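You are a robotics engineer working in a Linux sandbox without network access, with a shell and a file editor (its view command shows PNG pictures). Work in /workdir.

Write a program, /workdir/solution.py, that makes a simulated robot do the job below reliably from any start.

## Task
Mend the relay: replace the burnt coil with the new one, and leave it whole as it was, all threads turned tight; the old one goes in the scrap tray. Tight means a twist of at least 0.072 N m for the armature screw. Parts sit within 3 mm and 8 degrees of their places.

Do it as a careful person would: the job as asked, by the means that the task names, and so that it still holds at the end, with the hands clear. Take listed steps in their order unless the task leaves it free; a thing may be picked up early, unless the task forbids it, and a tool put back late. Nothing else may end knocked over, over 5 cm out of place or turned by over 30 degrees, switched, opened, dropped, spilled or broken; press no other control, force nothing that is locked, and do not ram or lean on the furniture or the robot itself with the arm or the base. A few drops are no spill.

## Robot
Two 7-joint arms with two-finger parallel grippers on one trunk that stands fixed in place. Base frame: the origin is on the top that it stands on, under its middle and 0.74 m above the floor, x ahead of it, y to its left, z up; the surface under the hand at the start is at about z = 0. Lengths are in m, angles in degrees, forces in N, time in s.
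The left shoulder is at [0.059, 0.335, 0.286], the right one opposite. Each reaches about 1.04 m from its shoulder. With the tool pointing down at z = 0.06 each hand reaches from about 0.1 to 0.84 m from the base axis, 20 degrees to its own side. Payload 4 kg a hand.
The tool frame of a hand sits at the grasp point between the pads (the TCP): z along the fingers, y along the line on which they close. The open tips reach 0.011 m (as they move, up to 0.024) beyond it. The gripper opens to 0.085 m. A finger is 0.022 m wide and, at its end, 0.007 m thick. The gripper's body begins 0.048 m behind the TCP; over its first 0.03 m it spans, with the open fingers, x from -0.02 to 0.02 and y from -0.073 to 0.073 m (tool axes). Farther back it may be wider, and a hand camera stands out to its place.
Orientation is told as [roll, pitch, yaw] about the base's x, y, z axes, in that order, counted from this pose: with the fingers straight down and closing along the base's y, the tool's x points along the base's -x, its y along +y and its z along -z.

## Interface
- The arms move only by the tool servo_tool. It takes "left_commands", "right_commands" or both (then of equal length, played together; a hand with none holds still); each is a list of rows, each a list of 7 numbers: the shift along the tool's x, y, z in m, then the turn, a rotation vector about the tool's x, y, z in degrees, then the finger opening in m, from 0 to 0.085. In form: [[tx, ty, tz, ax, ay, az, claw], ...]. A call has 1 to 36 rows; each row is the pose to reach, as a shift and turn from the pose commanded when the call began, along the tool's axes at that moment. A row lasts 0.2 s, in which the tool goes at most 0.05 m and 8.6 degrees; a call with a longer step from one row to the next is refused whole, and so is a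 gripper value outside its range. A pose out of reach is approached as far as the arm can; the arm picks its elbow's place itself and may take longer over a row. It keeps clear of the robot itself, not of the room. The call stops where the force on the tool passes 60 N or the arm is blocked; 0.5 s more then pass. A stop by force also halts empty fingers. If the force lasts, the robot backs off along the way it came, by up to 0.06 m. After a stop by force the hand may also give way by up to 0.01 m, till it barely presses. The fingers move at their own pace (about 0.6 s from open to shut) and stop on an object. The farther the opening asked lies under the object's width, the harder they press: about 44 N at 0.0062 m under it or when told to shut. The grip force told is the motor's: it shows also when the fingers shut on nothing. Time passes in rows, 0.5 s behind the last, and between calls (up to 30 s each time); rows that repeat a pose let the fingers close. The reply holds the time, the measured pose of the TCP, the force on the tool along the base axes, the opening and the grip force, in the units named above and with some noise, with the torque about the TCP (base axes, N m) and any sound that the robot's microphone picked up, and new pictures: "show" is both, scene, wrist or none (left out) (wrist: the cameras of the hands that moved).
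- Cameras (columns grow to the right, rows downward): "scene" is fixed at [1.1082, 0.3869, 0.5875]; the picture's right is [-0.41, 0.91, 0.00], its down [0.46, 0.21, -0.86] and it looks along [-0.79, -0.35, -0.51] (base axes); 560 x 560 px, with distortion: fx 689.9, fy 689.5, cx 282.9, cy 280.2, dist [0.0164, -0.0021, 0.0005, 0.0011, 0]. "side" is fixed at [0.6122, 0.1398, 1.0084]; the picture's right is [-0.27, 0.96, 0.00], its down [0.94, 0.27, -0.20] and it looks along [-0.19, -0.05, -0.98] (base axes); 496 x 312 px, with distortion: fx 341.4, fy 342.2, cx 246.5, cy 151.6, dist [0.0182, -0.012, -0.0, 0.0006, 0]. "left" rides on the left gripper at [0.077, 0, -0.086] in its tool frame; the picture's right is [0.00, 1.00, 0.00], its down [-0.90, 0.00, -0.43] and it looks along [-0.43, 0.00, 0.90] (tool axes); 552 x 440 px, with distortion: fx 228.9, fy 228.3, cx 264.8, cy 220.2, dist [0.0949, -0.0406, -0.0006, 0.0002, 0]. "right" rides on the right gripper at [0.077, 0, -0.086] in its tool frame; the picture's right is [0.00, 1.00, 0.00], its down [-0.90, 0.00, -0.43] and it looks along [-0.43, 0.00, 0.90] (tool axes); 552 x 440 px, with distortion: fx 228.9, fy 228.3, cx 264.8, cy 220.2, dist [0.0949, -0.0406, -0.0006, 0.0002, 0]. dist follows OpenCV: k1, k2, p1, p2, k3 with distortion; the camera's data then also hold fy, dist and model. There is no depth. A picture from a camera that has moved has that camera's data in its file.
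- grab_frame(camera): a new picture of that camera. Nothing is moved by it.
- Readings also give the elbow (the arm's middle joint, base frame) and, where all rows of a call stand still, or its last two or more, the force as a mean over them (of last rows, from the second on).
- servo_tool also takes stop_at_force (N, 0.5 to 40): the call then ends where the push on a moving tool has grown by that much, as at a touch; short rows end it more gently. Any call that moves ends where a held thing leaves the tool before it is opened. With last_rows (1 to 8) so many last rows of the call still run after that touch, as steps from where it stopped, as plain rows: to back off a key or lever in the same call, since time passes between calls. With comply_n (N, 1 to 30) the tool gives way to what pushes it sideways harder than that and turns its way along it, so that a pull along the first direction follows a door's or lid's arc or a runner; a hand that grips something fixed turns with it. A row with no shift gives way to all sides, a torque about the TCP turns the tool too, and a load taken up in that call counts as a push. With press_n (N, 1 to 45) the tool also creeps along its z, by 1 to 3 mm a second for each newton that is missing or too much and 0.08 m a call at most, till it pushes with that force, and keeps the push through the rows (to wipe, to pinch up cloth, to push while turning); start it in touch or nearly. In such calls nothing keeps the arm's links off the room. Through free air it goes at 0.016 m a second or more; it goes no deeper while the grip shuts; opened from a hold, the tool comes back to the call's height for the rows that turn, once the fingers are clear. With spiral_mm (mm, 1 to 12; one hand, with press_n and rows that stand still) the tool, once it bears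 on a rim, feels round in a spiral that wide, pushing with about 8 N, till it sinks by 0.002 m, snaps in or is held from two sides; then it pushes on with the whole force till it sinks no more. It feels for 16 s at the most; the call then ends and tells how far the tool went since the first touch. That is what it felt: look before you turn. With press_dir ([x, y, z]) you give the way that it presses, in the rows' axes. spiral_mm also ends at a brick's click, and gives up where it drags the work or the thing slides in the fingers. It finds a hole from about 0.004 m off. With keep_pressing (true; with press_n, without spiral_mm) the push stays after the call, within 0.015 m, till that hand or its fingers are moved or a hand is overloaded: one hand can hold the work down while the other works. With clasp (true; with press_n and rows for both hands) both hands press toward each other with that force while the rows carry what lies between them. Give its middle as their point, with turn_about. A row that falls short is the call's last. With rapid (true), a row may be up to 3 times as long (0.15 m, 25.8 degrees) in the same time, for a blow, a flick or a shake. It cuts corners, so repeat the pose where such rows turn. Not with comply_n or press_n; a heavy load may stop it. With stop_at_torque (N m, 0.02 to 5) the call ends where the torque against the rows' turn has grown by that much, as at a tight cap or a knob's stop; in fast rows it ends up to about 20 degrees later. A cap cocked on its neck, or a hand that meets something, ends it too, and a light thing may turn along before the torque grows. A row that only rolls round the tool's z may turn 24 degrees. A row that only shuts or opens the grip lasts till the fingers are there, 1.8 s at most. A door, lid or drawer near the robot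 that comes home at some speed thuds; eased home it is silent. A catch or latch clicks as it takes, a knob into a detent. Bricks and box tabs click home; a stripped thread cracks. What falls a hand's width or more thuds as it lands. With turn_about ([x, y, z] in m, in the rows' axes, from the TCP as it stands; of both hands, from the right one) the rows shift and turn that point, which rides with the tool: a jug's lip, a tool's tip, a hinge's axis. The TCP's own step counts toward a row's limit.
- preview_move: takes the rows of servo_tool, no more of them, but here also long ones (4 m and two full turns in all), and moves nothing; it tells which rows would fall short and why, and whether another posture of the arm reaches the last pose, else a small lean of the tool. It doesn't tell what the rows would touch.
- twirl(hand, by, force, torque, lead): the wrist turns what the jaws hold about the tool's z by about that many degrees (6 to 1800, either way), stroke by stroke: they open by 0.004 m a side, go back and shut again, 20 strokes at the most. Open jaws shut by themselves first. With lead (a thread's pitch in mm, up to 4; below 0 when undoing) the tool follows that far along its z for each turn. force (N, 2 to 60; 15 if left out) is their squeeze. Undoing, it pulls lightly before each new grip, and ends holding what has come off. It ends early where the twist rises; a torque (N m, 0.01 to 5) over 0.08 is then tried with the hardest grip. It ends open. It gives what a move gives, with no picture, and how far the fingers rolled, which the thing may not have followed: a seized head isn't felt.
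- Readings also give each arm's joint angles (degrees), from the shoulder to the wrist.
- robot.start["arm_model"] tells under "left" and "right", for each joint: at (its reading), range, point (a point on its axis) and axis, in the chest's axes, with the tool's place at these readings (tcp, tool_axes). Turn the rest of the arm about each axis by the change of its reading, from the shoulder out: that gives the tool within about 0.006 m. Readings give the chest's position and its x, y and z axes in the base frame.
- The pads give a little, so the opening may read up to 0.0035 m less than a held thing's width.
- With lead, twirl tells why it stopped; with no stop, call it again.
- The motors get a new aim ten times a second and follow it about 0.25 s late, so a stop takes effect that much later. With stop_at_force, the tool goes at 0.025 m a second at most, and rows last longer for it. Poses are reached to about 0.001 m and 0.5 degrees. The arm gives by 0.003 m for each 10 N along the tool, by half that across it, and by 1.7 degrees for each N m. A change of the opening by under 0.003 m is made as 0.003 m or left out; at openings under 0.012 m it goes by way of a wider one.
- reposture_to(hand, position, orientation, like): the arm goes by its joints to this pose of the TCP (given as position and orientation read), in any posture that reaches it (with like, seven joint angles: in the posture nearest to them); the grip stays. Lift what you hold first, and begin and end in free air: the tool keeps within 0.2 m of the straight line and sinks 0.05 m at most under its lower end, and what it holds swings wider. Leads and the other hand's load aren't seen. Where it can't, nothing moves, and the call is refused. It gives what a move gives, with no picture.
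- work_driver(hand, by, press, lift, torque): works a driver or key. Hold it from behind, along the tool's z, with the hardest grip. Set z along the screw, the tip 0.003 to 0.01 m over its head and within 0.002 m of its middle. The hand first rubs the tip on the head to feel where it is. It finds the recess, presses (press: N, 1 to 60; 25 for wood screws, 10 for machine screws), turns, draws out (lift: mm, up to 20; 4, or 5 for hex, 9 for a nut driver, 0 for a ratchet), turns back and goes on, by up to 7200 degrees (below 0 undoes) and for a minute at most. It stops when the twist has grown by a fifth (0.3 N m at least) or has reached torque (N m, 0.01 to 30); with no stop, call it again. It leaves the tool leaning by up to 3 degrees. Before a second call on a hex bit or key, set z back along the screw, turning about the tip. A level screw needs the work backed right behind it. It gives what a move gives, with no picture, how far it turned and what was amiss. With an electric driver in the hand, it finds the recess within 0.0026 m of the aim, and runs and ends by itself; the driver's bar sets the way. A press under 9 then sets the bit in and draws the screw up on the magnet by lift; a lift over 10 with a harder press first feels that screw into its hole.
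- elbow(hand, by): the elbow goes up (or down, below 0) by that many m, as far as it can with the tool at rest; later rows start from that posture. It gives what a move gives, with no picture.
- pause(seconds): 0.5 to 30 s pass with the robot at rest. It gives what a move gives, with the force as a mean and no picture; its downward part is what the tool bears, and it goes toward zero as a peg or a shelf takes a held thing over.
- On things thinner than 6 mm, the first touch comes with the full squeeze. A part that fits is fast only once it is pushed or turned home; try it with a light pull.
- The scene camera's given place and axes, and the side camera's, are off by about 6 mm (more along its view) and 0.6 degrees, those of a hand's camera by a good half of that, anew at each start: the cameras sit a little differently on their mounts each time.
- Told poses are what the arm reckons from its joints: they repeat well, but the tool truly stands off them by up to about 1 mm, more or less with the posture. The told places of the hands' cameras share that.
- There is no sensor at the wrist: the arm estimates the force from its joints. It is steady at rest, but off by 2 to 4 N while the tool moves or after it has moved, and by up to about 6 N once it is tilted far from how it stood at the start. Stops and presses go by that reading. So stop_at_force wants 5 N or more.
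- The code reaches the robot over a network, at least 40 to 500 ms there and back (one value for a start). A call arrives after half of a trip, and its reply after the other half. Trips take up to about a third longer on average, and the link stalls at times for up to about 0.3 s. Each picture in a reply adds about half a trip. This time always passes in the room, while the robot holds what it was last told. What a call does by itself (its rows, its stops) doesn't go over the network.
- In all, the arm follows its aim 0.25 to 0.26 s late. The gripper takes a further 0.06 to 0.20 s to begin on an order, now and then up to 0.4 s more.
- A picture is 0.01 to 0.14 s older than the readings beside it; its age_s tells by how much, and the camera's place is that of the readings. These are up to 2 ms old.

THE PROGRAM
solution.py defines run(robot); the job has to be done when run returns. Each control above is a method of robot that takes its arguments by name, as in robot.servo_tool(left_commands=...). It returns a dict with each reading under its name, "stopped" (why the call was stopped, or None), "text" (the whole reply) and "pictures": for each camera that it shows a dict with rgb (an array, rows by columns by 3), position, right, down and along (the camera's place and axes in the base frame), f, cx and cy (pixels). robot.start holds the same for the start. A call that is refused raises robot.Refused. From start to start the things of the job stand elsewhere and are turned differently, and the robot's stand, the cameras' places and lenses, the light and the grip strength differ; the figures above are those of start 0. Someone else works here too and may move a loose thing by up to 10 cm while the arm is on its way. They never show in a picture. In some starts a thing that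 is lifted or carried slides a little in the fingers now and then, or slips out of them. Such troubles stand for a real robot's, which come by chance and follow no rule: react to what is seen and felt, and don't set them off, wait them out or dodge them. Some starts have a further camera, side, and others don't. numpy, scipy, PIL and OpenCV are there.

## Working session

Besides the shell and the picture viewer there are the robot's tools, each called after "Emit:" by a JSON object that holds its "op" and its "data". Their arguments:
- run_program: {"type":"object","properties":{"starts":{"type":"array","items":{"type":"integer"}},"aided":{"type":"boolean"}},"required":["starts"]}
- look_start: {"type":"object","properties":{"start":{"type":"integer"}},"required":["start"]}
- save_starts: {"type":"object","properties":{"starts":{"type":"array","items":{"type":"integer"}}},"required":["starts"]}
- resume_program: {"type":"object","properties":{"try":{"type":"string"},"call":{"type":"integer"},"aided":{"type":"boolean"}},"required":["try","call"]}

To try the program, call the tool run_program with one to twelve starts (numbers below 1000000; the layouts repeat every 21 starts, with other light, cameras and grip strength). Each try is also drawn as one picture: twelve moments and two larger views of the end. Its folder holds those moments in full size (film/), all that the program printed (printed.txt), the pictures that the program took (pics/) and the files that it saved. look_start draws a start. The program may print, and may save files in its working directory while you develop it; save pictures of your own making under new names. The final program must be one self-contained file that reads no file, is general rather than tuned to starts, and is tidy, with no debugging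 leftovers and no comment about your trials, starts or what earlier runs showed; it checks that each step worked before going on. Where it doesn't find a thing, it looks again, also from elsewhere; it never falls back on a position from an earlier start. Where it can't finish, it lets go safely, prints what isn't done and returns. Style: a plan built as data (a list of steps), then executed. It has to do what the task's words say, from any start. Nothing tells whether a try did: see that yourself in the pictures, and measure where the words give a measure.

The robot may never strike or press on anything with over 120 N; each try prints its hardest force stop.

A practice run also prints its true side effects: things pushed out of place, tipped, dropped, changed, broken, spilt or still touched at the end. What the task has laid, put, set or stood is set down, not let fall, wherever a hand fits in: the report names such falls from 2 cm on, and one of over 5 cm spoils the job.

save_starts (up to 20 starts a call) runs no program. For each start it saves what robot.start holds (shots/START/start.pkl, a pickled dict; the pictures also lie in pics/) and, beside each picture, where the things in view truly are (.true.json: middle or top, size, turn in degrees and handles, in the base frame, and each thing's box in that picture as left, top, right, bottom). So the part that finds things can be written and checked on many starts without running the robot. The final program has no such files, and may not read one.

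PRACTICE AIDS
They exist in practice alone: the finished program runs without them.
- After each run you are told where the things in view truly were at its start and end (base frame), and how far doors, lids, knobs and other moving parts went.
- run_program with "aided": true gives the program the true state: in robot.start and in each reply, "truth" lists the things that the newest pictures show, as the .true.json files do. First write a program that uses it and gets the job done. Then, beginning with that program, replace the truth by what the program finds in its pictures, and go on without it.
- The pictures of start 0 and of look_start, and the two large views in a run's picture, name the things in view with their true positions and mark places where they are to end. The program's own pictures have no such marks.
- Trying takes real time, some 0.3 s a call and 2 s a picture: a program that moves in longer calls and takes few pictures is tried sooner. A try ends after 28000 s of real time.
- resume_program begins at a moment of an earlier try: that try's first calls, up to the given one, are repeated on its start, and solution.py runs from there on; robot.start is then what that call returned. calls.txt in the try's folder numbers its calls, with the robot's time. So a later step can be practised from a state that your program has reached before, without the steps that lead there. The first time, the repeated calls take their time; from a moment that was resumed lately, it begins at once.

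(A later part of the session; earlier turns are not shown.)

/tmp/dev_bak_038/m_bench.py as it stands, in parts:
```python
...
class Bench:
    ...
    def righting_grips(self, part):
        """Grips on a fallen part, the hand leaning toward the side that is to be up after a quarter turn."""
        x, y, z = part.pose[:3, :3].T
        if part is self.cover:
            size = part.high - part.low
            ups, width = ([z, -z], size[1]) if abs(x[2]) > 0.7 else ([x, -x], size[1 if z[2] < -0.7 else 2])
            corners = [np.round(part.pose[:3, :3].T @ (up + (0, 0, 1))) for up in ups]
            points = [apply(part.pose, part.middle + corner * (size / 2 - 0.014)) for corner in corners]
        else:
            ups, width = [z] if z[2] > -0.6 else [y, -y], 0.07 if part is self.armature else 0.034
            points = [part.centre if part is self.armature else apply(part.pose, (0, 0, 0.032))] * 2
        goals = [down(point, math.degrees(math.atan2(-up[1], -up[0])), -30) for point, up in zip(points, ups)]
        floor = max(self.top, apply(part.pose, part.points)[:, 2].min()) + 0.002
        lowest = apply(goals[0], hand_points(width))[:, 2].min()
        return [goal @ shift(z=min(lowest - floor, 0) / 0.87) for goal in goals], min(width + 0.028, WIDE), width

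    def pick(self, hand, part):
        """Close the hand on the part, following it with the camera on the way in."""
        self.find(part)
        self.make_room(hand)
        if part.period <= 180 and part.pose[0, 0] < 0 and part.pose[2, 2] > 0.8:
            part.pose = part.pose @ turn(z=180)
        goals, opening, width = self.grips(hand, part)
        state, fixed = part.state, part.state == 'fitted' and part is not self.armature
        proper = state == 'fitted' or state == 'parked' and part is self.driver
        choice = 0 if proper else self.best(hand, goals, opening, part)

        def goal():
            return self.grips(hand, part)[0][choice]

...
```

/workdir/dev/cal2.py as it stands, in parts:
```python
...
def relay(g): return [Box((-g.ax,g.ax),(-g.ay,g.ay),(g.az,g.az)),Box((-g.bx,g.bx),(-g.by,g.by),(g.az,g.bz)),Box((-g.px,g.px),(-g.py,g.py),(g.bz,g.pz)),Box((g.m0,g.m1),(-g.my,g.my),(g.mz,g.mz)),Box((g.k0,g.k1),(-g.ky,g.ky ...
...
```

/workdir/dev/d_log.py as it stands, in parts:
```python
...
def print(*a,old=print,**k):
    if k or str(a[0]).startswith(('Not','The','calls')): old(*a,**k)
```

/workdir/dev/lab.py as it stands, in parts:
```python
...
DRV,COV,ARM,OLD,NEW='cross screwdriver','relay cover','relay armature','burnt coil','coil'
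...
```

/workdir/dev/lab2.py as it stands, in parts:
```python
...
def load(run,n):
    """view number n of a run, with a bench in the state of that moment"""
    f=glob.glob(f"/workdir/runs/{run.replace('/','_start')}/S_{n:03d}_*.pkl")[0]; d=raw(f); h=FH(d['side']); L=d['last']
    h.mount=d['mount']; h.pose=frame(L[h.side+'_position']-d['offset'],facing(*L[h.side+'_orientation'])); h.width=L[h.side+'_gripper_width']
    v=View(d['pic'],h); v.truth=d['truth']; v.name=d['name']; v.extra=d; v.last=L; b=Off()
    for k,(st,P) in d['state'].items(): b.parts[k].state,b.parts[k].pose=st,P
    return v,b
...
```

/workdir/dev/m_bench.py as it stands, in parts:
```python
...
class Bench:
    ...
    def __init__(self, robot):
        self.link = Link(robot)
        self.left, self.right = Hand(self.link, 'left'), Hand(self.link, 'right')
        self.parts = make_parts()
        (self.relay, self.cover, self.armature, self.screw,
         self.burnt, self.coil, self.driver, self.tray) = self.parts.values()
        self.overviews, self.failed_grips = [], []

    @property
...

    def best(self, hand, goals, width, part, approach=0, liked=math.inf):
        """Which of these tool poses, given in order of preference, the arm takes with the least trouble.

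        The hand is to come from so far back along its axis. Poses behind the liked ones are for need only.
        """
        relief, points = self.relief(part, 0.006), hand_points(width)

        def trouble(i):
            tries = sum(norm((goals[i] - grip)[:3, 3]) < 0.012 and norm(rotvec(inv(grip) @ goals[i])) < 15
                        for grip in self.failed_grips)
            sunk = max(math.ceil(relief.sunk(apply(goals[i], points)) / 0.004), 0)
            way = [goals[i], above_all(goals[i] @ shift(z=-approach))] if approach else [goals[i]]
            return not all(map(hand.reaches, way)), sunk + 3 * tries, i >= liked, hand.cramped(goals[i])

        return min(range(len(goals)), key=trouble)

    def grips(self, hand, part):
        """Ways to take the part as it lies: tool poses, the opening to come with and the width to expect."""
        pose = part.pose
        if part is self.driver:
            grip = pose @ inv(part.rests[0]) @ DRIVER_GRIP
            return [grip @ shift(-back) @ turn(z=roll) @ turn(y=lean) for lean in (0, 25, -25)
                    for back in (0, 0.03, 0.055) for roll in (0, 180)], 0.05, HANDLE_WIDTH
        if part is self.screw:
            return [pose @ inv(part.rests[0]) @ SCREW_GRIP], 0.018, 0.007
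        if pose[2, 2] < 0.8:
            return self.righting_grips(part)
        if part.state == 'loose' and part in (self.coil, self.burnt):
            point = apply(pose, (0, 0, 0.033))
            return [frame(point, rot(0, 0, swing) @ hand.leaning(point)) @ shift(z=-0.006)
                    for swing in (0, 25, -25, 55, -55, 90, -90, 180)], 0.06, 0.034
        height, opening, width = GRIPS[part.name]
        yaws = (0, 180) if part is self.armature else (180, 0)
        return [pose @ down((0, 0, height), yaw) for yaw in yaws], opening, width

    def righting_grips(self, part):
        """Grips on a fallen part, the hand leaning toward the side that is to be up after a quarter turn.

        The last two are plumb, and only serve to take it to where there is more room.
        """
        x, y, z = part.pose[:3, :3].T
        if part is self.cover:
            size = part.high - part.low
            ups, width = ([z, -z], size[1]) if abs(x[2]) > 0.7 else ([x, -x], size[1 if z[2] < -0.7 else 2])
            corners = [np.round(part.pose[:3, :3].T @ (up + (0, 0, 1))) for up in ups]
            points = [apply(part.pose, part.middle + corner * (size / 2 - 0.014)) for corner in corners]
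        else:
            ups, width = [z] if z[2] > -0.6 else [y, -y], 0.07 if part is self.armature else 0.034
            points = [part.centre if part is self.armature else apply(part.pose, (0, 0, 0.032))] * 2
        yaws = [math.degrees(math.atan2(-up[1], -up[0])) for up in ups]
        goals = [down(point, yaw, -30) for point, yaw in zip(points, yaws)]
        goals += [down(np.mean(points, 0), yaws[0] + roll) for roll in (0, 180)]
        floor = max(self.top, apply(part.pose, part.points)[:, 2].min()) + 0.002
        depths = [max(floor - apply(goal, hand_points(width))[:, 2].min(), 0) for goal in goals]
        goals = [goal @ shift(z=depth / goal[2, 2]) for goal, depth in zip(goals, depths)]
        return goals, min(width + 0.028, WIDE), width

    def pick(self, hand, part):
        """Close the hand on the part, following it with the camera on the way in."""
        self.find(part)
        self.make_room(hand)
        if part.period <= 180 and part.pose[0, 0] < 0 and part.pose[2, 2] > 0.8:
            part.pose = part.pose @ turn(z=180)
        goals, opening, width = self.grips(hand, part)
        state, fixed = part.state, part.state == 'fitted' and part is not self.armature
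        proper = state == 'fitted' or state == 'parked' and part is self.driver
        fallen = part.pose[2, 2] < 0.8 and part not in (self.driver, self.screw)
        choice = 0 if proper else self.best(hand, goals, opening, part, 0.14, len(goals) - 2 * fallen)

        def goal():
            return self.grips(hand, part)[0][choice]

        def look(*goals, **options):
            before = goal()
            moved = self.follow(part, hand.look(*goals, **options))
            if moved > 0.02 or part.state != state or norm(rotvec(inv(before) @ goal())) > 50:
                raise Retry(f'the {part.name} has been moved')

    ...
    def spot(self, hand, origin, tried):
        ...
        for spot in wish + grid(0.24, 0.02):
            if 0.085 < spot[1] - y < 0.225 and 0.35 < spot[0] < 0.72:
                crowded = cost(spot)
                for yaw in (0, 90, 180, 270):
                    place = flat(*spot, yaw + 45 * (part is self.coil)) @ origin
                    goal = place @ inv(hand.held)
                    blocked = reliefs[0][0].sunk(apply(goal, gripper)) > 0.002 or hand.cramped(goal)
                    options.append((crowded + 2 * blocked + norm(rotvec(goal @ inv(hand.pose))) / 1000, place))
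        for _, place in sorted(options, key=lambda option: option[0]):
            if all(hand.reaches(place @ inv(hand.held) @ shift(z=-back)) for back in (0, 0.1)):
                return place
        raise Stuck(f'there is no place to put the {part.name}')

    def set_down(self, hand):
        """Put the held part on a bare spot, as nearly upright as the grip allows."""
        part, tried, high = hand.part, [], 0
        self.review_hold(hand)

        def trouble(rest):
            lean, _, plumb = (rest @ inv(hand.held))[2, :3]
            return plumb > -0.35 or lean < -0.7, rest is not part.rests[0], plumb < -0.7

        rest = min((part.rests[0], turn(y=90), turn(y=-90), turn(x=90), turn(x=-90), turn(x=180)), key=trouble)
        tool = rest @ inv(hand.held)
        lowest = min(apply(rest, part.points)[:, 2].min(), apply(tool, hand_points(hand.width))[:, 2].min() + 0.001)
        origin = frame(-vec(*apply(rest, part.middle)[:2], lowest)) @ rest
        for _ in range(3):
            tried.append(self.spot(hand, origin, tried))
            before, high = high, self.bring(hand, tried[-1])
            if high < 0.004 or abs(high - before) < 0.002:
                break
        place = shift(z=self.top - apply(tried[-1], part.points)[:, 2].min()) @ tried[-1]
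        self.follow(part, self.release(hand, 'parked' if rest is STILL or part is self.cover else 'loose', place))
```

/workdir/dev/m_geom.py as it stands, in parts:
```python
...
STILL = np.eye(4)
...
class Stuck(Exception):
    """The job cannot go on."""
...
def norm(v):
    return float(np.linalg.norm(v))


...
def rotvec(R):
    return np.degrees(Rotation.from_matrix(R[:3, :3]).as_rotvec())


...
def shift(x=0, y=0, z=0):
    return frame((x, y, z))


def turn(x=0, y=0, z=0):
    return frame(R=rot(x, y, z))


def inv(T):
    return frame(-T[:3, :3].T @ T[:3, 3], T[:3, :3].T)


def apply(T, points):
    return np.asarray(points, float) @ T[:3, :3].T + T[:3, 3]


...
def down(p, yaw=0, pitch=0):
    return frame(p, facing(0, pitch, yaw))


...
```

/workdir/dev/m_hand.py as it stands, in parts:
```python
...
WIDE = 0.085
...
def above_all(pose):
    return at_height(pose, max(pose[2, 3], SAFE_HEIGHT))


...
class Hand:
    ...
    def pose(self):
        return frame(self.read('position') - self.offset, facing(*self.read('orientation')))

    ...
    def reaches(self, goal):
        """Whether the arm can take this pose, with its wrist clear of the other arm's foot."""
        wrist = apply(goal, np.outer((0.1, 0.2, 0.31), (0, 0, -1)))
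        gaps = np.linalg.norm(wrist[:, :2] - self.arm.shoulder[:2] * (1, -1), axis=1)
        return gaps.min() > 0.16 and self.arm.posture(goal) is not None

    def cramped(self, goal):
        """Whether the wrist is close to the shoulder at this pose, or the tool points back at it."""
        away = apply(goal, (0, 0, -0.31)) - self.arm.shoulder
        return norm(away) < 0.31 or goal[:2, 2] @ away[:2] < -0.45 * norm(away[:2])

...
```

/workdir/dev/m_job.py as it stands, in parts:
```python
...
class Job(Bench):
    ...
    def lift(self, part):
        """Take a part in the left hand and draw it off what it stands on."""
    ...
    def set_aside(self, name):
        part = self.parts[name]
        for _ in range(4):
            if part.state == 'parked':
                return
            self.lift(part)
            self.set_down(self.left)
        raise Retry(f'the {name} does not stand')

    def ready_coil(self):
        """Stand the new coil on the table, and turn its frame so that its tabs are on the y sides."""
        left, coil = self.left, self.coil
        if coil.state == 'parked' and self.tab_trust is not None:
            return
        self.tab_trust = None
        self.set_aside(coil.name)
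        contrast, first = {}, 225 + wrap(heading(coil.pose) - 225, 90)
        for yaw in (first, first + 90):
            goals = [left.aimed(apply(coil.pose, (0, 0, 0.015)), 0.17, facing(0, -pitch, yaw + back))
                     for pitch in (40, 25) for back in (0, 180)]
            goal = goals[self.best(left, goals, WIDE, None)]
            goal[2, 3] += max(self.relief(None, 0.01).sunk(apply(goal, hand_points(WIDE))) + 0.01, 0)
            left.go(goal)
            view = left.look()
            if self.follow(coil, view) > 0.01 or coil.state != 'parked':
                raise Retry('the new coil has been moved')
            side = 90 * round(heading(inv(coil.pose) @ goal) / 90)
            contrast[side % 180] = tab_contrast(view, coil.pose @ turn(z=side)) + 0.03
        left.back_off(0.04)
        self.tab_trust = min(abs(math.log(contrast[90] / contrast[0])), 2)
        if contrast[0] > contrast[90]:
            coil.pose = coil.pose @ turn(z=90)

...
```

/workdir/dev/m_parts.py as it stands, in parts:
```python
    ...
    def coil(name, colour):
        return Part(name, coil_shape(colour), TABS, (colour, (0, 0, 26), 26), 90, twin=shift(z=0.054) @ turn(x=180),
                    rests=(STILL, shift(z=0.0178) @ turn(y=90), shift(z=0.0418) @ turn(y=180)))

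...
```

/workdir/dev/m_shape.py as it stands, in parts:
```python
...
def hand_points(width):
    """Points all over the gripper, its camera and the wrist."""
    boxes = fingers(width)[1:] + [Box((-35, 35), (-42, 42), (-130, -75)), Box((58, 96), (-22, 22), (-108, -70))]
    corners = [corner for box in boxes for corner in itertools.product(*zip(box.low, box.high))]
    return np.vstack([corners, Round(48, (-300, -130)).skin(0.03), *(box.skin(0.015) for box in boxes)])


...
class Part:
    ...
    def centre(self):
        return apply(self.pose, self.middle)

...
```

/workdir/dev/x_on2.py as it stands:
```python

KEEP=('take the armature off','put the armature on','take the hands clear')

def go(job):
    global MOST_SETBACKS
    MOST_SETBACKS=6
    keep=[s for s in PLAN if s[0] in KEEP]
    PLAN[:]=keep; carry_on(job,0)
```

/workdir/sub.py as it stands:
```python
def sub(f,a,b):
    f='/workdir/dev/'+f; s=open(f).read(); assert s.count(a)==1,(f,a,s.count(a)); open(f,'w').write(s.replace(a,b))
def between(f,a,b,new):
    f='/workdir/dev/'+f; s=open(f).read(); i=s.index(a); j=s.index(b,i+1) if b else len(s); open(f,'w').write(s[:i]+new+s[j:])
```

```bash
cd /workdir && cat crop.py | head -40; cat dev/lab2.py; grep -n "def hand_points" -A22 dev/m_shape.py; grep -n "class Relief" -A32 dev/m_shape.py; cat runs/041_start3/calls.txt | sed -n 1,3p; ls runs/041_start3 | head -40
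```

```text
# crop.py COLS HALF_MM run/start:n:thing ...   crops around a thing's true centre
from lab2 import *
items=[]
for a in sys.argv[3:]:
    r,n,w=a.split(':'); v,b=load(r,int(n)); w={'s':'armature screw','a':ARM,'d':DRV,'c':COV,'n':NEW,'o':OLD}.get(w)
    if w is None: items.append((v,[],[0,0,552,440])); continue
    c=tc(v,w); u=v.project(c); h=float(sys.argv[2])/1000/pixel_size(v,c)
    items.append((v,[],[int(max(0,u[0]-h)),int(max(0,u[1]-h)),int(u[0]+h),int(u[1]+h)]))
show(items,int(sys.argv[1]),W=int(os.environ.get('W',400)))
import os; os.environ['MODS']='geom hand shape view parts find bench job'
from lab import *
TN={'screw':'armature screw','cover':COV,'armature':ARM,'burnt coil':OLD,'new coil':NEW,'driver':DRV,'tray':'scrap tray'}
class Off(Job):
    def __init__(s):
        s.parts=make_parts(); s.relay,s.cover,s.armature,s.screw,s.burnt,s.coil,s.driver,s.tray=s.parts.values(); s.overviews=[]
def load(run,n):
    """view number n of a run, with a bench in the state of that moment"""
    f=glob.glob(f"/workdir/runs/{run.replace('/','_start')}/S_{n:03d}_*.pkl")[0]; d=raw(f); h=FH(d['side']); L=d['last']
    h.mount=d['mount']; h.pose=frame(L[h.side+'_position']-d['offset'],facing(*L[h.side+'_orientation'])); h.width=L[h.side+'_gripper_width']
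    v=View(d['pic'],h); v.truth=d['truth']; v.name=d['name']; v.extra=d; v.last=L; b=Off()
    for k,(st,P) in d['state'].items(): b.parts[k].state,b.parts[k].pose=st,P
    return v,b
def err(part,pose,v):
    t=v.truth.get(TN.get(part.name))
    if t is None or pose is None: return ''
    lying=pose@inv(part.rests[0])
    return f"err {((apply(pose,part.middle)-t['centre'])*1e3).round(1)} yaw {wrap(heading(lying)-t['yaw'],min(part.period,180)):.1f} tilt {math.degrees(math.acos(np.clip(lying[2,2],-1,1))):.0f}/{t['tilt']}"
112:def hand_points(width):
113-    """Points all over the gripper, its camera and the wrist."""
114-    boxes = fingers(width)[1:] + [Box((-35, 35), (-42, 42), (-130, -75)), Box((58, 96), (-22, 22), (-108, -70))]
115-    corners = [corner for box in boxes for corner in itertools.product(*zip(box.low, box.high))]
116-    return np.vstack([corners, Round(48, (-300, -130)).skin(0.03), *(box.skin(0.015) for box in boxes)])
117-
118-
119-def grid(span, step, axes=np.eye(3)[:2]):
120-    ticks = np.arange(-round(span / step), round(span / step) + 1) * step
121-    return np.stack(np.meshgrid(*[ticks] * len(axes)), -1).reshape(-1, len(axes)) @ axes
122-
123-
124-class Part:
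125-    """A thing's shape, and what is known of its pose in the base frame.
126-
127-    solids show in pictures and unseen ones only take up room. mark is the colour, middle and size
128-    of the patch that gives it away, period the turn after which it looks the same, faint the
129-    strength of its edges, sure the likeness that counts as seeing it, rests its poses on a level
130-    top, the proper one first, and twin the turn end for end after which it looks nearly the same.
131-    Its state is lost, loose (found as it happens to lie), parked (put on the bare table), held or
132-    fitted (in the relay).
133-    """
134-
159:class Relief:
160-    """The heights of some parts on the table, grown sideways by a margin."""
161-
162-    def __init__(self, parts, top, margin):
163-        heights = np.full((400, 400), top, np.float32)
164-        for part in parts:
165-            points = apply(part.pose, part.points)
166-            np.maximum.at(heights, self.cells(points), points[:, 2])
167-        self.heights = cv2.dilate(heights, cv2.getStructuringElement(cv2.MORPH_ELLIPSE, [2 * round(margin / 0.004) + 1] * 2))
168-
169-    @staticmethod
170-    def cells(points):
171-        return tuple(np.clip((points[:, :2] + (0.3, 0.7)) / 0.004, 0, 399).astype(int).T)
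172-
173-    def sunk(self, points):
174-        """How deep the deepest of these points lies under the relief."""
175-        return (self.heights[self.cells(points)] - points[:, 2]).max()
1 0.8 s servo_tool
2 8.9 s reposture_to
3 12.1 s reposture_to
S_001_restore.pkl
S_002_restore.pkl
S_003_restore.pkl
S_004_pick.pkl
S_005_pick.pkl
S_006_pick.pkl
S_007_pick.pkl
S_008_pick.pkl
S_009_pick.pkl
S_010_find.pkl
S_011_find.pkl
S_012_pick.pkl
S_013_pick.pkl
S_014_find.pkl
S_015_find.pkl
S_016_pick.pkl
S_017_pick.pkl
S_018_find.pkl
S_019_find.pkl
S_020_pick.pkl
S_021_pick.pkl
S_022_find.pkl
S_023_find.pkl
S_024_pick.pkl
S_025_pick.pkl
calls.txt
film
film.png
log.txt
model.pkl
pics
printed.txt
solution.py
states.pkl
```

```bash
cd /workdir && sed -n 88,111p dev/m_shape.py; W=480 ./py crop.py 2 60 041/3:5:f 041/3:6:f 041/3:9:f 041/3:13:f; cat > /tmp/q.py <<'EOF'
from lab2 import *
for n in (4,5,6,9,13,17,21,25):
    v,b=load('041/3',n); print(n,(v.tool[:3,3]*1e3).round(1),v.last['left_orientation'],v.last['left_gripper_width'],v.last['left_wrist_force'],v.truth[ARM]['size'] if 'size' in v.truth[ARM] else '')
print(v.truth[ARM]); print(b.relay.pose.round(4))
EOF
./py /tmp/q.py
```

```text
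        b = (q * way[:, :2]).sum(1) - r * dr
        c = (q * q).sum(1) - r * r
        nearest = np.clip(-b / np.where(abs(a) < 1e-12, 1e-12, a), first, last)
        return (first < last) & np.any([a * t * t + 2 * b * t + c < 0 for t in (first, nearest, last)], 0)


def spread(low, high, count):
    return low + (high - low) * (np.arange(count) + 1) / (count + 1)


def hidden(solids, points, eye):
    return np.any([np.zeros(len(points), bool)] + [s.hides(points, eye) for s in solids if s.colour != 'clear'], 0)


def fingers(width):
    """What of the gripper may be in its camera's way."""
    half, tip = 500 * width, 22 - 14 * (width / 0.085) ** 2
    solids = [Box((-40, 30), (-45, 45), (-80, -50))]
    for s in (-1, 1):
        solids.append(Box((-12, 12), sorted((s * (half - 0.3), s * (half + 10))), (tip - 40, tip + 1)))
        solids.append(Box((-21, 21), sorted((s * (half + 1), s * 75)), (-70, tip - 33)))
    return solids


4 [642.7 149.4 156.9] [-0.2, 0.2, -151.0] 0.0849 [-1.4, 0.0, 0.4] [0.07, 0.022, 0.013]
5 [641.6 156.8  73.9] [-0.1, -0.2, -174.9] 0.0849 [0.3, 0.2, 2.3] [0.07, 0.022, 0.013]
6 [641.5 154.4  19.8] [-1.3, 0.8, -175.4] 0.0867 [-1.1, 2.1, 18.3] [0.07, 0.022, 0.013]
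9 [613.3 150.7  74.2] [0.1, -0.1, 169.2] 0.0849 [0.3, -1.8, 1.6] [0.07, 0.022, 0.013]
13 [610.1 150.7  65.8] [0.1, -0.1, -11.0] 0.0849 [-1.6, -1.7, 2.7] [0.07, 0.022, 0.013]
17 [613.3 151.7  73.9] [-0.4, 0.0, 169.9] 0.0849 [-2.0, -1.3, 3.0] [0.07, 0.022, 0.013]
21 [608.8 152.4  74.2] [0.0, 0.2, -10.2] 0.0849 [-0.9, -0.6, 0.8] [0.07, 0.022, 0.013]
25 [570.6 160.2  70.8] [0.2, -29.9, -10.3] 0.0849 [-0.4, -2.0, 1.1] [0.07, 0.022, 0.013]
{'name': 'relay armature', 'centre': [0.611, 0.151, 0.007], 'size': [0.07, 0.022, 0.013], 'yaw': -100.0, 'tilt': 180, 'foot_top_z': [0.0, 0.013]}
[[ 1.   -0.01  0.    0.55]
 [ 0.01  1.    0.    0.07]
 [ 0.    0.    1.    0.  ]
 [ 0.    0.    0.    1.  ]]
```

View /workdir/m.png

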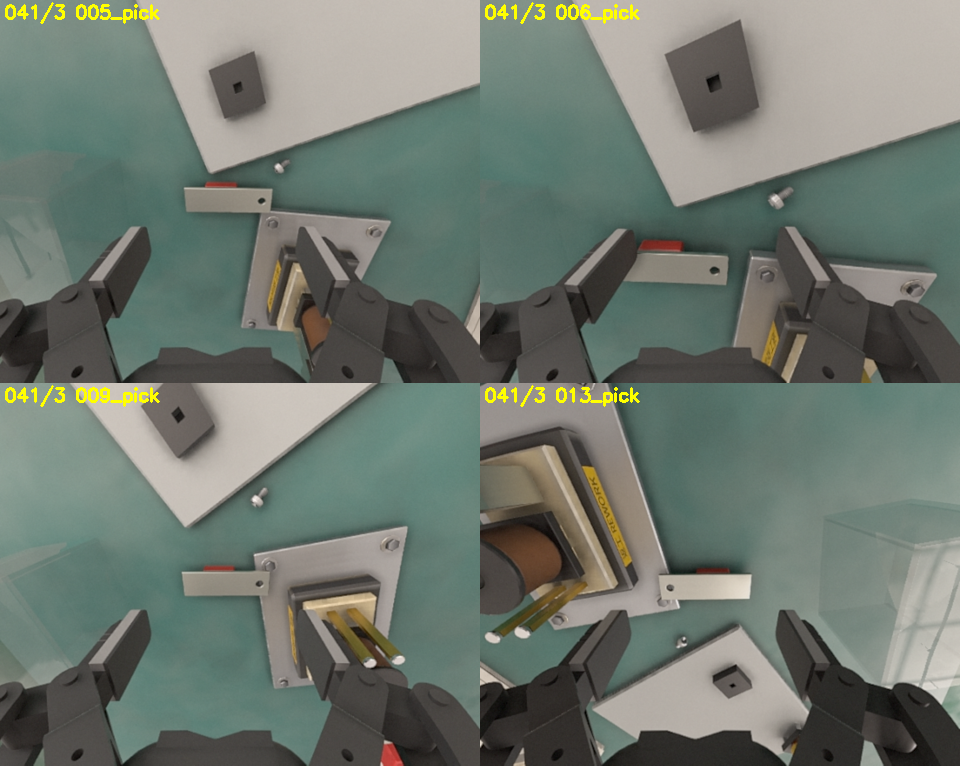

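```bash
cd /workdir && cat > /tmp/e2.py <<'EOF'
from sub import *
between('m_bench.py','''    def best(self, hand, goals''','''    def grips(self''','''    def troubles(self, hand, goals, width, part, approach=0):
        """For each tool pose: whether it is out of reach, how much it is hindered, and whether the arm is cramped."""
        relief, points = self.relief(part, 0.006), hand_points(width)

        def trouble(goal):
            way = [goal, above_all(goal @ shift(z=-approach))] if approach else [goal]
            tries = sum(norm((goal - grip)[:3, 3]) < 0.012 and norm(rotvec(inv(grip) @ goal)) < 15
                        for grip in self.failed_grips)
            sunk = max(math.ceil(relief.sunk(apply(goal, points)) / 0.004), 0)
            return not all(map(hand.reaches, way)), sunk + 3 * tries, hand.cramped(goal)

        return [trouble(goal) for goal in goals]

    def best(self, hand, goals, width, part, approach=0):
        """Which of these tool poses, given in order of preference, the arm takes with the least trouble."""
        troubles = self.troubles(hand, goals, width, part, approach)
        return troubles.index(min(troubles))

''')
sub('m_bench.py','''            return self.righting_grips(part)
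''','''            return self.righting_grips(hand, part)
''')
between('m_bench.py','''    def righting_grips(self''','''        x, y, z = part.pose''','''    def righting_grips(self, hand, part):
        """Grips on a fallen part, the hand leaning toward the side that is to be up after a quarter turn."""
''')
between('m_bench.py','''        yaws = [math.degrees(math.atan2(-up[1]''','''    def pick(''','''        goals = [down(point, math.degrees(math.atan2(-up[1], -up[0])), -30) for point, up in zip(points, ups)]
        return self.off_the_floor(part, goals, width)

    def plumb_grips(self, hand, part):
        """Grips across the narrow side of a fallen part, to take it as it lies to where there is more room."""
        size = part.high - part.low
        across = np.where(abs(part.pose[2, :3]) < 0.7, size, 1).argmin()
        point = (*part.centre[:2], apply(part.pose, part.points)[:, 2].max() - 0.014)
        yaw = math.degrees(math.atan2(part.pose[1, across], part.pose[0, across]))
        return self.off_the_floor(part, [down(point, yaw + roll) for roll in (90, -90)], size[across])

    def off_the_floor(self, part, goals, width):
        """These grips, drawn back till the fingers clear what the part lies on."""
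        floor = max(self.top, apply(part.pose, part.points)[:, 2].min()) + 0.002
        depth = max(floor - apply(goals[0], hand_points(width))[:, 2].min(), 0)
        return [goal @ shift(z=depth / goal[2, 2]) for goal in goals], min(width + 0.028, WIDE), width

''')
between('m_bench.py','''        goals, opening, width = self.grips(hand, part)
        state, fixed''','''        def look(*goals''','''        ways = [self.grips]
        if part.pose[2, 2] < 0.8 and part not in (self.driver, self.screw):
            ways.append(self.plumb_grips)
        grips = min(ways, key=lambda way: min(self.troubles(hand, *way(hand, part)[:2], part, 0.14))[:2])
        goals, opening, width = grips(hand, part)
        state, fixed = part.state, part.state == 'fitted' and part is not self.armature
        proper = state == 'fitted' or state == 'parked' and part is self.driver
        choice = 0 if proper else self.best(hand, goals, opening, part, 0.14)

        def goal():
            return grips(hand, part)[0][choice]

''')
sub('m_bench.py','''        self.failed_grips = []
        round_side''','''        if grips is ways[0]:
            self.failed_grips = []
        round_side''')
EOF
./py /tmp/e2.py && ./mkx 041/3 0 x_on2.py 2>&1 | tail -3; ./mkx 039/3 297 x_on2.py
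```

```text
2193 solution.py
smoke ok
2193 solution.py
smoke ok
```

Emit:
{"op": "resume_program", "data": {"try": "039_start3", "call": 297, "aided": true}}

```text
start 3: the program ran to its end; ended at 1221 s after 176 calls; force stops 0; side effects: none; picture: runs/042_start3/film.png
truly, at the start (base frame, m): coil middle [0.825, 0.22, 0.029], turned -122.0 degrees; relay armature middle [0.552, 0.07, 0.084], turned 180.0 degrees; armature screw middle [0.525, 0.07, 0.077], turned 180.0 degrees; relay cover middle [0.55, 0.07, 0.06], turned 180.0 degrees; burnt coil middle [0.556, 0.07, 0.053], turned 180.0 degrees; scrap tray top [0.28, -0.044, 0.004], turned 174.0 degrees; leaflet middle [0.654, -0.182, 0.133], turned -161.0 degrees; scrap tray middle [0.28, -0.044, 0.015], turned 174.0 degrees; cross screwdriver middle [0.243, 0.083, 0.015], turned -11.0 degrees
truly, at the end (base frame, m): coil middle [0.825, 0.22, 0.029], turned -122.0 degrees; relay armature middle [0.51, 0.21, 0.011], turned 0.0 degrees; armature screw middle [0.67, 0.114, 0.004], turned 25.0 degrees; relay cover middle [0.621, 0.27, 0.036], turned 179.0 degrees; burnt coil middle [0.556, 0.07, 0.053], turned 180.0 degrees; scrap tray top [0.28, -0.044, 0.004], turned 174.0 degrees; kitting board middle [0.789, 0.126, 0.008], turned -156.0 degrees; cross screwdriver middle [0.243, 0.083, 0.015], turned -11.0 degrees; scrap tray middle [0.28, -0.044, 0.015], turned 174.0 degrees; leaflet middle [0.654, -0.182, 0.133], turned -161.0 degrees
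Not done: take the armature off; put the armature on; take the hands clear
calls 176 time 1221.2
calls 176 time 1221.2
```

```bash
cd /workdir && W=150 ./lg 042/3 | grep -v "== " | tail -n +9 | grep -vE "match armature" | head -70
```

```text
[1 t772] AT cross screwdriver [0.243, 0.083, 0.015] yaw -11.0 tilt 0
[6 t785] MOVED relay armature [0.619, 0.179, 0.008] yaw -83.0 tilt 160
[10 t790] search armature 006_pick 0.67 [621.89 172.77 9.14] err [0.89 -6.23 1.14] yaw -0.9 tilt 179/160
[10 t790] TROUBLE Retry the armature has been moved ['set_aside:1548', 'lift:1528', 'pick:1371', 'look:1348']
[11 t822] MOVED relay armature [0.631, 0.185, 0.007] yaw -83.0 tilt 180
[24 t847] close left True 0.0221 [-1.4, -1.3, 1.8] [0.0, -0.1, 96.6] q [14. 55. -0. 74. 0. 52. 69.]
[25 t849] INHAND relay armature left [-0.29 -0.1 18.7] belief [-0.29 0. 17.6] yaw -83.0 tilt 180 z 0.019
[26 t850] spot armature [509.81 215.83 13.5] 90
[32 t864] lower armature 0.1 [509.6 209.5] q [13. 43. -2. 102. 3. 35. 73.] err [-0.49 -0.18 0.3] yaw 0.0 tilt 180/180
[33 t865] AT relay armature [0.51, 0.21, 0.007] yaw -90.0 tilt 180
[48 t897] close left True 0.0697 [1.8, -2.3, 0.3] [0.1, -29.9, -0.6] q [9. 43. -18. 132. 136. 31. 27.]
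[49 t899] INHAND relay armature left [-0.35 0.16 16.24] belief [-1.52 0. 16.57] yaw -90.0 tilt 180 z 0.019
[50 t900] spot armature [483.81 216.13 12.1] 180
[52 t909] REVIEW armature 017_review_hold [4.97 0.1 1.24] [0.36 23.51 -0.3] err [0.16 -3.58 1.6] yaw 0.6 tilt 66/90
[58 t921] lower armature 1.3 [489.6 222.7] q [-22. 51. -18. 108. 141. -36. -46.] err [-0.6 -3.64 0.32] yaw 0.1 tilt 90/114
[59 t922] AT relay armature [0.49, 0.217, 0.011] yaw 0.0 tilt 90
[72 t957] TROUBLE Retry the armature has shifted ['set_aside:1548', 'lift:1528', 'pick:1373']
[87 t997] close left True 0.0129 [-0.5, -1.2, 1.5] [-0.3, 0.0, -180.0] q [15. 41. 0. 106. -0. 32. -15.]
[88 t998] INHAND relay armature left [-0.5 -0.42 15.7] belief [-0.89 0. 14.4] yaw 0.0 tilt 90 z 0.022
[89 t1000] spot armature [503.81 216.13 12.1] 180
[93 t1008] lower armature 0.1 [510.5 209.7] q [15. 43. 0. 102. -0. 35. -14.] err [-0.37 -0.38 1.2] yaw -0.0 tilt 90/90
[94 t1010] AT relay armature [0.51, 0.21, 0.011] yaw 0.0 tilt 90
[105 t1039] TROUBLE Retry the armature has shifted ['set_aside:1548', 'lift:1528', 'pick:1373']
[117 t1071] TROUBLE Retry the armature has shifted ['set_aside:1548', 'lift:1528', 'pick:1373']
[131 t1109] close left True 0.0129 [-0.1, 0.2, 0.5] [0.1, 0.0, 0.2] q [9. 43. -8. 102. 10. 35. 156.]
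[132 t1111] INHAND relay armature left [-1. -0. 14.7] belief [-0.43 0. 14.2] yaw 0.0 tilt 90 z 0.023
[133 t1112] spot armature [503.81 216.13 12.1] 180
[140 t1124] lower armature 0.1 [509.5 210.1] q [9. 43. -8. 102. 9. 35. 157.] err [-0.12 0.05 1.2] yaw -0.2 tilt 90/90
[141 t1125] AT relay armature [0.51, 0.21, 0.011] yaw 0.0 tilt 90
[152 t1155] TROUBLE Retry the armature has shifted ['set_aside:1548', 'lift:1528', 'pick:1373']
[164 t1187] TROUBLE Retry the armature has shifted ['set_aside:1548', 'lift:1528', 'pick:1373']
[174 t1217] TROUBLE Retry the armature has shifted ['set_aside:1548', 'lift:1528', 'pick:1373']
[176 t1221] END {'coil': ([0.825, 0.22, 0.029], -122.0, 0), 'relay armature': ([0.51, 0.21, 0.011], 0.0, 90), 'armature screw': ([0.67, 0.114, 0.004],
```

```bash
cd /workdir && W=150 ./lg 042/3 | awk -F'[][ ]' '$2>=1 && $2<=10 || $2>=59 && $2<=72 || $2>=141 && $2<=152' | grep -v "== "; cat > /tmp/q.py <<'EOF'
from lab2 import *
import glob
for f in sorted(glob.glob('/workdir/runs/042_start3/S_*'))[3:]:
    n=int(f.split('S_')[1][:3])
    if n in (4,5,6) or 18<=n<=22:
        v,b=load('042/3',n); print(v.name,(v.tool[:3,3]*1e3).round(1),v.last['left_orientation'],v.last['left_gripper_width'],v.last['left_wrist_force'],v.truth[ARM]['centre'])
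EOF
./py /tmp/q.py;  W=400 ./py crop.py 3 60 042/3:4:f 042/3:5:f 042/3:6:f 042/3:19:f 042/3:20:f 042/3:21:f
```

```text
[1 t772] AT scrap tray [0.28, -0.044, 0.015] yaw 174.0 tilt 0
[1 t772] AT cross screwdriver [0.243, 0.083, 0.015] yaw -11.0 tilt 0
[3 t774] match armature loose 004_pick 0.86 d [-2.56 4.93 0.] err [0.36 -0.61 0.2] yaw 0.6 tilt 180/180
[4 t780] match armature loose 005_pick 0.87 d [-0.26 0.54 0.] err [0.1 -0.07 0.2] yaw 0.4 tilt 180/180
[6 t785] MOVED relay armature [0.619, 0.179, 0.008] yaw -83.0 tilt 160
[10 t790] match armature loose 006_pick 0.28 d [5.08 11.18 0.] err [24.19 -12.89 -0.8] yaw -1.0 tilt 180/160
[10 t790] match armature loose 006_pick 0.79 d [0. -0.02 0.01] err [0.89 -6.23 1.14] yaw -0.9 tilt 179/160
[10 t790] search armature 006_pick 0.67 [621.89 172.77 9.14] err [0.89 -6.23 1.14] yaw -0.9 tilt 179/160
[10 t790] TROUBLE Retry the armature has been moved ['set_aside:1548', 'lift:1528', 'pick:1371', 'look:1348']
[59 t922] AT relay armature [0.49, 0.217, 0.011] yaw 0.0 tilt 90
[61 t925] match armature loose 018_release 0.87 d [0.49 8.41 4.] err [0.31 1.24 5.1] yaw -3.3 tilt 76/90
[65 t941] match armature loose 019_pick 0.85 d [0.47 -1.43 -0.] err [0.78 -0.19 5.1] yaw 5.2 tilt 81/90
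[66 t947] match armature loose 020_pick 0.83 d [-3.91 1.39 4.02] err [-3.13 1.2 9.12] yaw -1.5 tilt 90/90
[72 t957] match armature loose 021_pick 0.85 d [0.93 -0.65 -4.02] err [-2.2 0.55 5.1] yaw 0.2 tilt 90/90
[72 t957] TROUBLE Retry the armature has shifted ['set_aside:1548', 'lift:1528', 'pick:1373']
[141 t1125] AT relay armature [0.51, 0.21, 0.011] yaw 0.0 tilt 90
[143 t1128] match armature loose 039_release 0.84 d [-3.33 0.15 8.] err [-3.52 -0.02 9.1] yaw 0.0 tilt 90/90
[147 t1141] match armature loose 040_pick 0.84 d [5.85 -0.13 0.] err [2.33 -0.15 9.1] yaw -0.6 tilt 90/90
[148 t1147] match armature loose 041_pick 0.87 d [-1.4 0.33 -6.49] err [0.93 0.18 2.61] yaw 0.1 tilt 90/90
[152 t1155] match armature loose 042_pick 0.87 d [-12.73 0.22 -1.51] err [-11.8 0.4 1.1] yaw -0.1 tilt 90/90
[152 t1155] TROUBLE Retry the armature has shifted ['set_aside:1548', 'lift:1528', 'pick:1373']
042/3 004_pick [643.3 149.1 164.6] [0.0, 0.0, 119.1] 0.0849 [-0.9, -1.5, 2.0] [0.64, 0.155, 0.007]
042/3 005_pick [639.7 154.8  75. ] [0.2, 0.1, 94.2] 0.0508 [1.6, -2.4, 1.6] [0.64, 0.155, 0.007]
042/3 006_pick [639.9 154.1  28.4] [0.0, -0.1, 94.6] 0.0536 [-7.2, 0.4, 21.2] [0.621, 0.179, 0.008]
042/3 018_release [490.2 276.1  98.1] [0.1, 36.4, 89.7] 0.0851 [0.0, -1.7, -1.2] [0.49, 0.217, 0.011]
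042/3 019_pick [490.  218.6 169.3] [-0.2, 0.3, -3.2] 0.0851 [-0.2, -2.1, 3.1] [0.49, 0.217, 0.011]
042/3 020_pick [491.3 216.5  75.3] [-0.3, -0.2, 3.0] 0.0407 [-1.2, -0.9, 4.1] [0.49, 0.217, 0.011]
042/3 021_pick [487.7 217.9  33.9] [0.3, 0.3, -1.3] 0.0407 [-0.8, -1.6, 2.0] [0.49, 0.217, 0.011]
042/3 022_pick [487.9 217.7 165.9] [-0.3, 0.1, -179.5] 0.0849 [0.5, -0.8, 0.4] [0.49, 0.217, 0.011]
```

View /workdir/m.png

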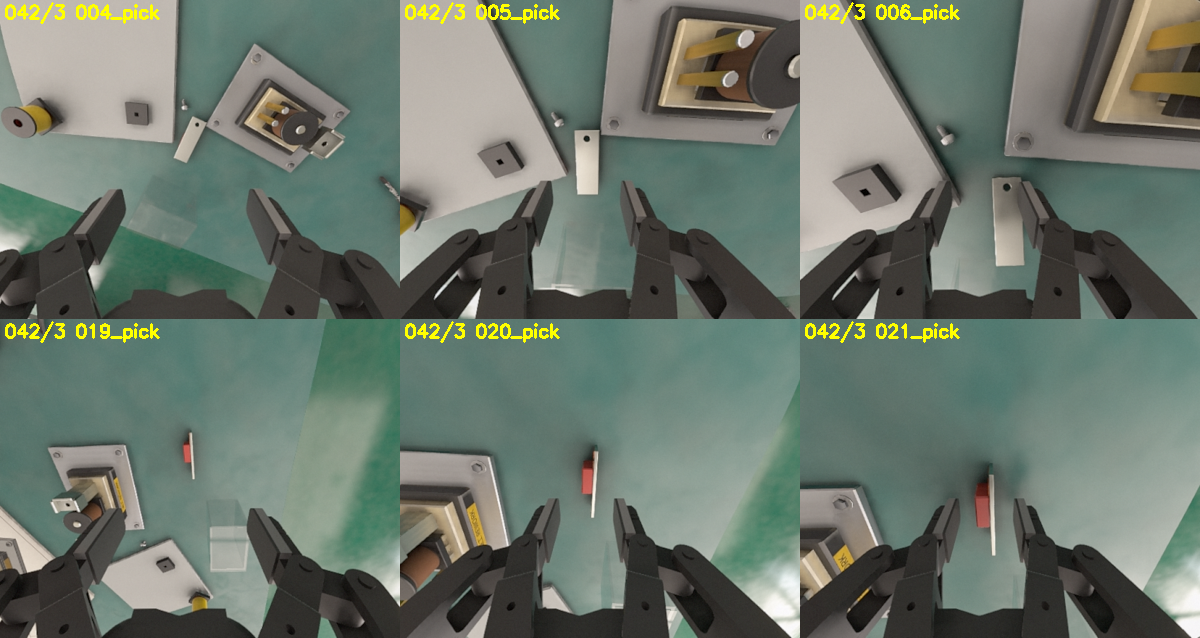

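```bash
cd /workdir && sed -n 135,158p dev/m_shape.py && cat > /tmp/e3.py <<'EOF'
from sub import *
between('m_bench.py','''        for _, place in sorted(options, key''','''        raise Stuck(f'there is no place''','''        options.sort(key=lambda option: option[0])
        for choosy in (True, False):
            for worth, part.pose in options:
                if not all(hand.reaches(part.pose @ inv(hand.held) @ shift(z=-back)) for back in (0, 0.1)):
                    continue
                if not choosy or not self.fallen(part) or worth < 1 and not any(self.bother(hand, part, self.grips)):
                    return part.pose
''')
sub('m_bench.py','''    def grips(self, hand, part):
''','''    def bother(self, hand, part, grips):
        """Whether the best grip of this kind is out of reach, and how much it is hindered."""
        goals, opening, _ = grips(hand, part)
        return min(self.troubles(hand, goals, opening, part, 0.14))[:2]

    def fallen(self, part):
        return part not in (self.driver, self.screw) and part.pose[2, 2] < 0.8

    def grips(self, hand, part):
''')
sub('m_bench.py','''        if pose[2, 2] < 0.8:
            return self.righting_grips(hand, part)''','''        if self.fallen(part):
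            return self.righting_grips(part)''')
sub('m_bench.py','''    def righting_grips(self, hand, part):''','''    def righting_grips(self, part):''')
between('m_bench.py','''        ways = [self.grips]''','''        goals, opening, width = grips(hand, part)''','''        hemmed_in = self.fallen(part) and self.bother(hand, part, self.plumb_grips) < self.bother(hand, part, self.grips)
        grips = self.plumb_grips if hemmed_in else self.grips
''')
sub('m_bench.py','''        if grips is ways[0]:''','''        if not hemmed_in:''')
sub('m_bench.py',''''parked' if rest is STILL or part is self.cover else 'loose', place))''',''''loose' if part is self.driver else 'parked', place))''')
sub('m_job.py','''            if part.state == 'parked':
                return
            self.lift(part)''','''            if part.state == 'parked' and (part is self.cover or not self.fallen(part)):
                return
            self.lift(part)''')
sub('m_job.py','''        if coil.state == 'parked' and self.tab_trust is not None:''','''        if coil.state == 'parked' and not self.fallen(coil) and self.tab_trust is not None:''')
EOF
./py /tmp/e3.py && ./mkx 042/3 10 x_on2.py; grep -n "" runs/042_start3/calls.txt | sed -n '296,309p'
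```

```text
    def __init__(self, name, solids, unseen=(), mark=None, period=360, faint=1.0, sure=0.42, rests=(STILL,), twin=None):
        self.name, self.solids, self.unseen = name, solids, unseen
        self.period, self.faint, self.sure, self.rests, self.twin = period, faint, sure, rests, twin
        self.colour, self.mark, self.patch = (mark[0], vec(*mark[1]) / 1000, mark[2] / 1000) if mark else (None,) * 3
        bulk = [*solids, *unseen]
        self.low, self.high = np.min([s.low for s in bulk], 0), np.max([s.high for s in bulk], 0)
        self.middle = (self.low + self.high) / 2
        self.points = np.vstack([s.skin(0.009) for s in bulk])
        self.clear, self.tiny, self.paint = solids[0].colour == 'clear', norm(self.high - self.low) < 0.02, {}
        for s in solids:
            if s.colour and not self.clear:
                skin = s.skin(0.12 * norm(s.high - s.low))
                self.paint[s.colour] = np.vstack([self.paint.get(s.colour, skin[:0]), skin])
        self.pose = None
        self.state = 'lost'

    @property
    def centre(self):
        return apply(self.pose, self.middle)

    def lose(self):
        self.state = 'lost'


2203 solution.py
smoke ok
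296:296 766.1 s servo_tool
297:297 770.6 s servo_tool
298:298 771.9 s reposture_to
299:299 772.7 s servo_tool
300:300 773.7 s servo_tool
301:301 779.5 s servo_tool
302:302 781.9 s servo_tool
303:303 785.1 s servo_tool
304:304 786.3 s servo_tool
305:305 787.5 s servo_tool
306:306 788.7 s servo_tool
307:307 789.6 s servo_tool
308:308 821.9 s servo_tool
309:309 822.9 s servo_tool
```

```bash
cd /workdir && cat > /tmp/e4.py <<'EOF'
from sub import *
between('m_bench.py','''        options.sort(key=lambda''','''        raise Stuck(f'there is no place''','''
        def can_be_righted(place):
            part.pose = place
            return not self.fallen(part) or not any(self.bother(hand, part, self.grips))

        for choosy in (True, False):
            for price, place in sorted(options, key=lambda option: option[0]):
                if choosy and price > 1:
                    break
                if all(hand.reaches(place @ inv(hand.held) @ shift(z=-back)) for back in (0, 0.1)):
                    if not choosy or can_be_righted(place):
                        return place
''')
EOF
./py /tmp/e4.py && ./mkx 042/3 11 x_on2.py
```

```text
2208 solution.py
smoke ok
```

Emit:
{"op": "resume_program", "data": {"try": "042_start3", "call": 308, "aided": true}}

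```text
start 3: the program ran to its end; ended at 1636 s after 360 calls; force stops 0; side effects: none; picture: runs/043_start3/film.png
truly, at the start (base frame, m): coil middle [0.825, 0.22, 0.029], turned -122.0 degrees; relay armature middle [0.552, 0.07, 0.084], turned 180.0 degrees; armature screw middle [0.525, 0.07, 0.077], turned 180.0 degrees; relay cover middle [0.55, 0.07, 0.06], turned 180.0 degrees; burnt coil middle [0.556, 0.07, 0.053], turned 180.0 degrees; scrap tray top [0.28, -0.044, 0.004], turned 174.0 degrees; leaflet middle [0.654, -0.182, 0.133], turned -161.0 degrees; scrap tray middle [0.28, -0.044, 0.015], turned 174.0 degrees; cross screwdriver middle [0.243, 0.083, 0.015], turned -11.0 degrees
truly, at the end (base frame, m): coil middle [0.825, 0.22, 0.029], turned -122.0 degrees; relay armature middle [0.489, 0.213, 0.007], turned 1.0 degrees; armature screw middle [0.549, 0.18, 0.004], turned -44.0 degrees; relay cover middle [0.622, 0.27, 0.036], turned 179.0 degrees; burnt coil middle [0.556, 0.07, 0.053], turned 180.0 degrees; scrap tray top [0.28, -0.044, 0.004], turned 174.0 degrees; kitting board middle [0.789, 0.126, 0.008], turned -156.0 degrees; cross screwdriver middle [0.243, 0.083, 0.015], turned -11.0 degrees; scrap tray middle [0.28, -0.044, 0.015], turned 174.0 degrees; leaflet middle [0.654, -0.182, 0.133], turned -161.0 degrees
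Not done: put the armature on; take the hands clear
calls 360 time 1635.7
calls 360 time 1635.7
```

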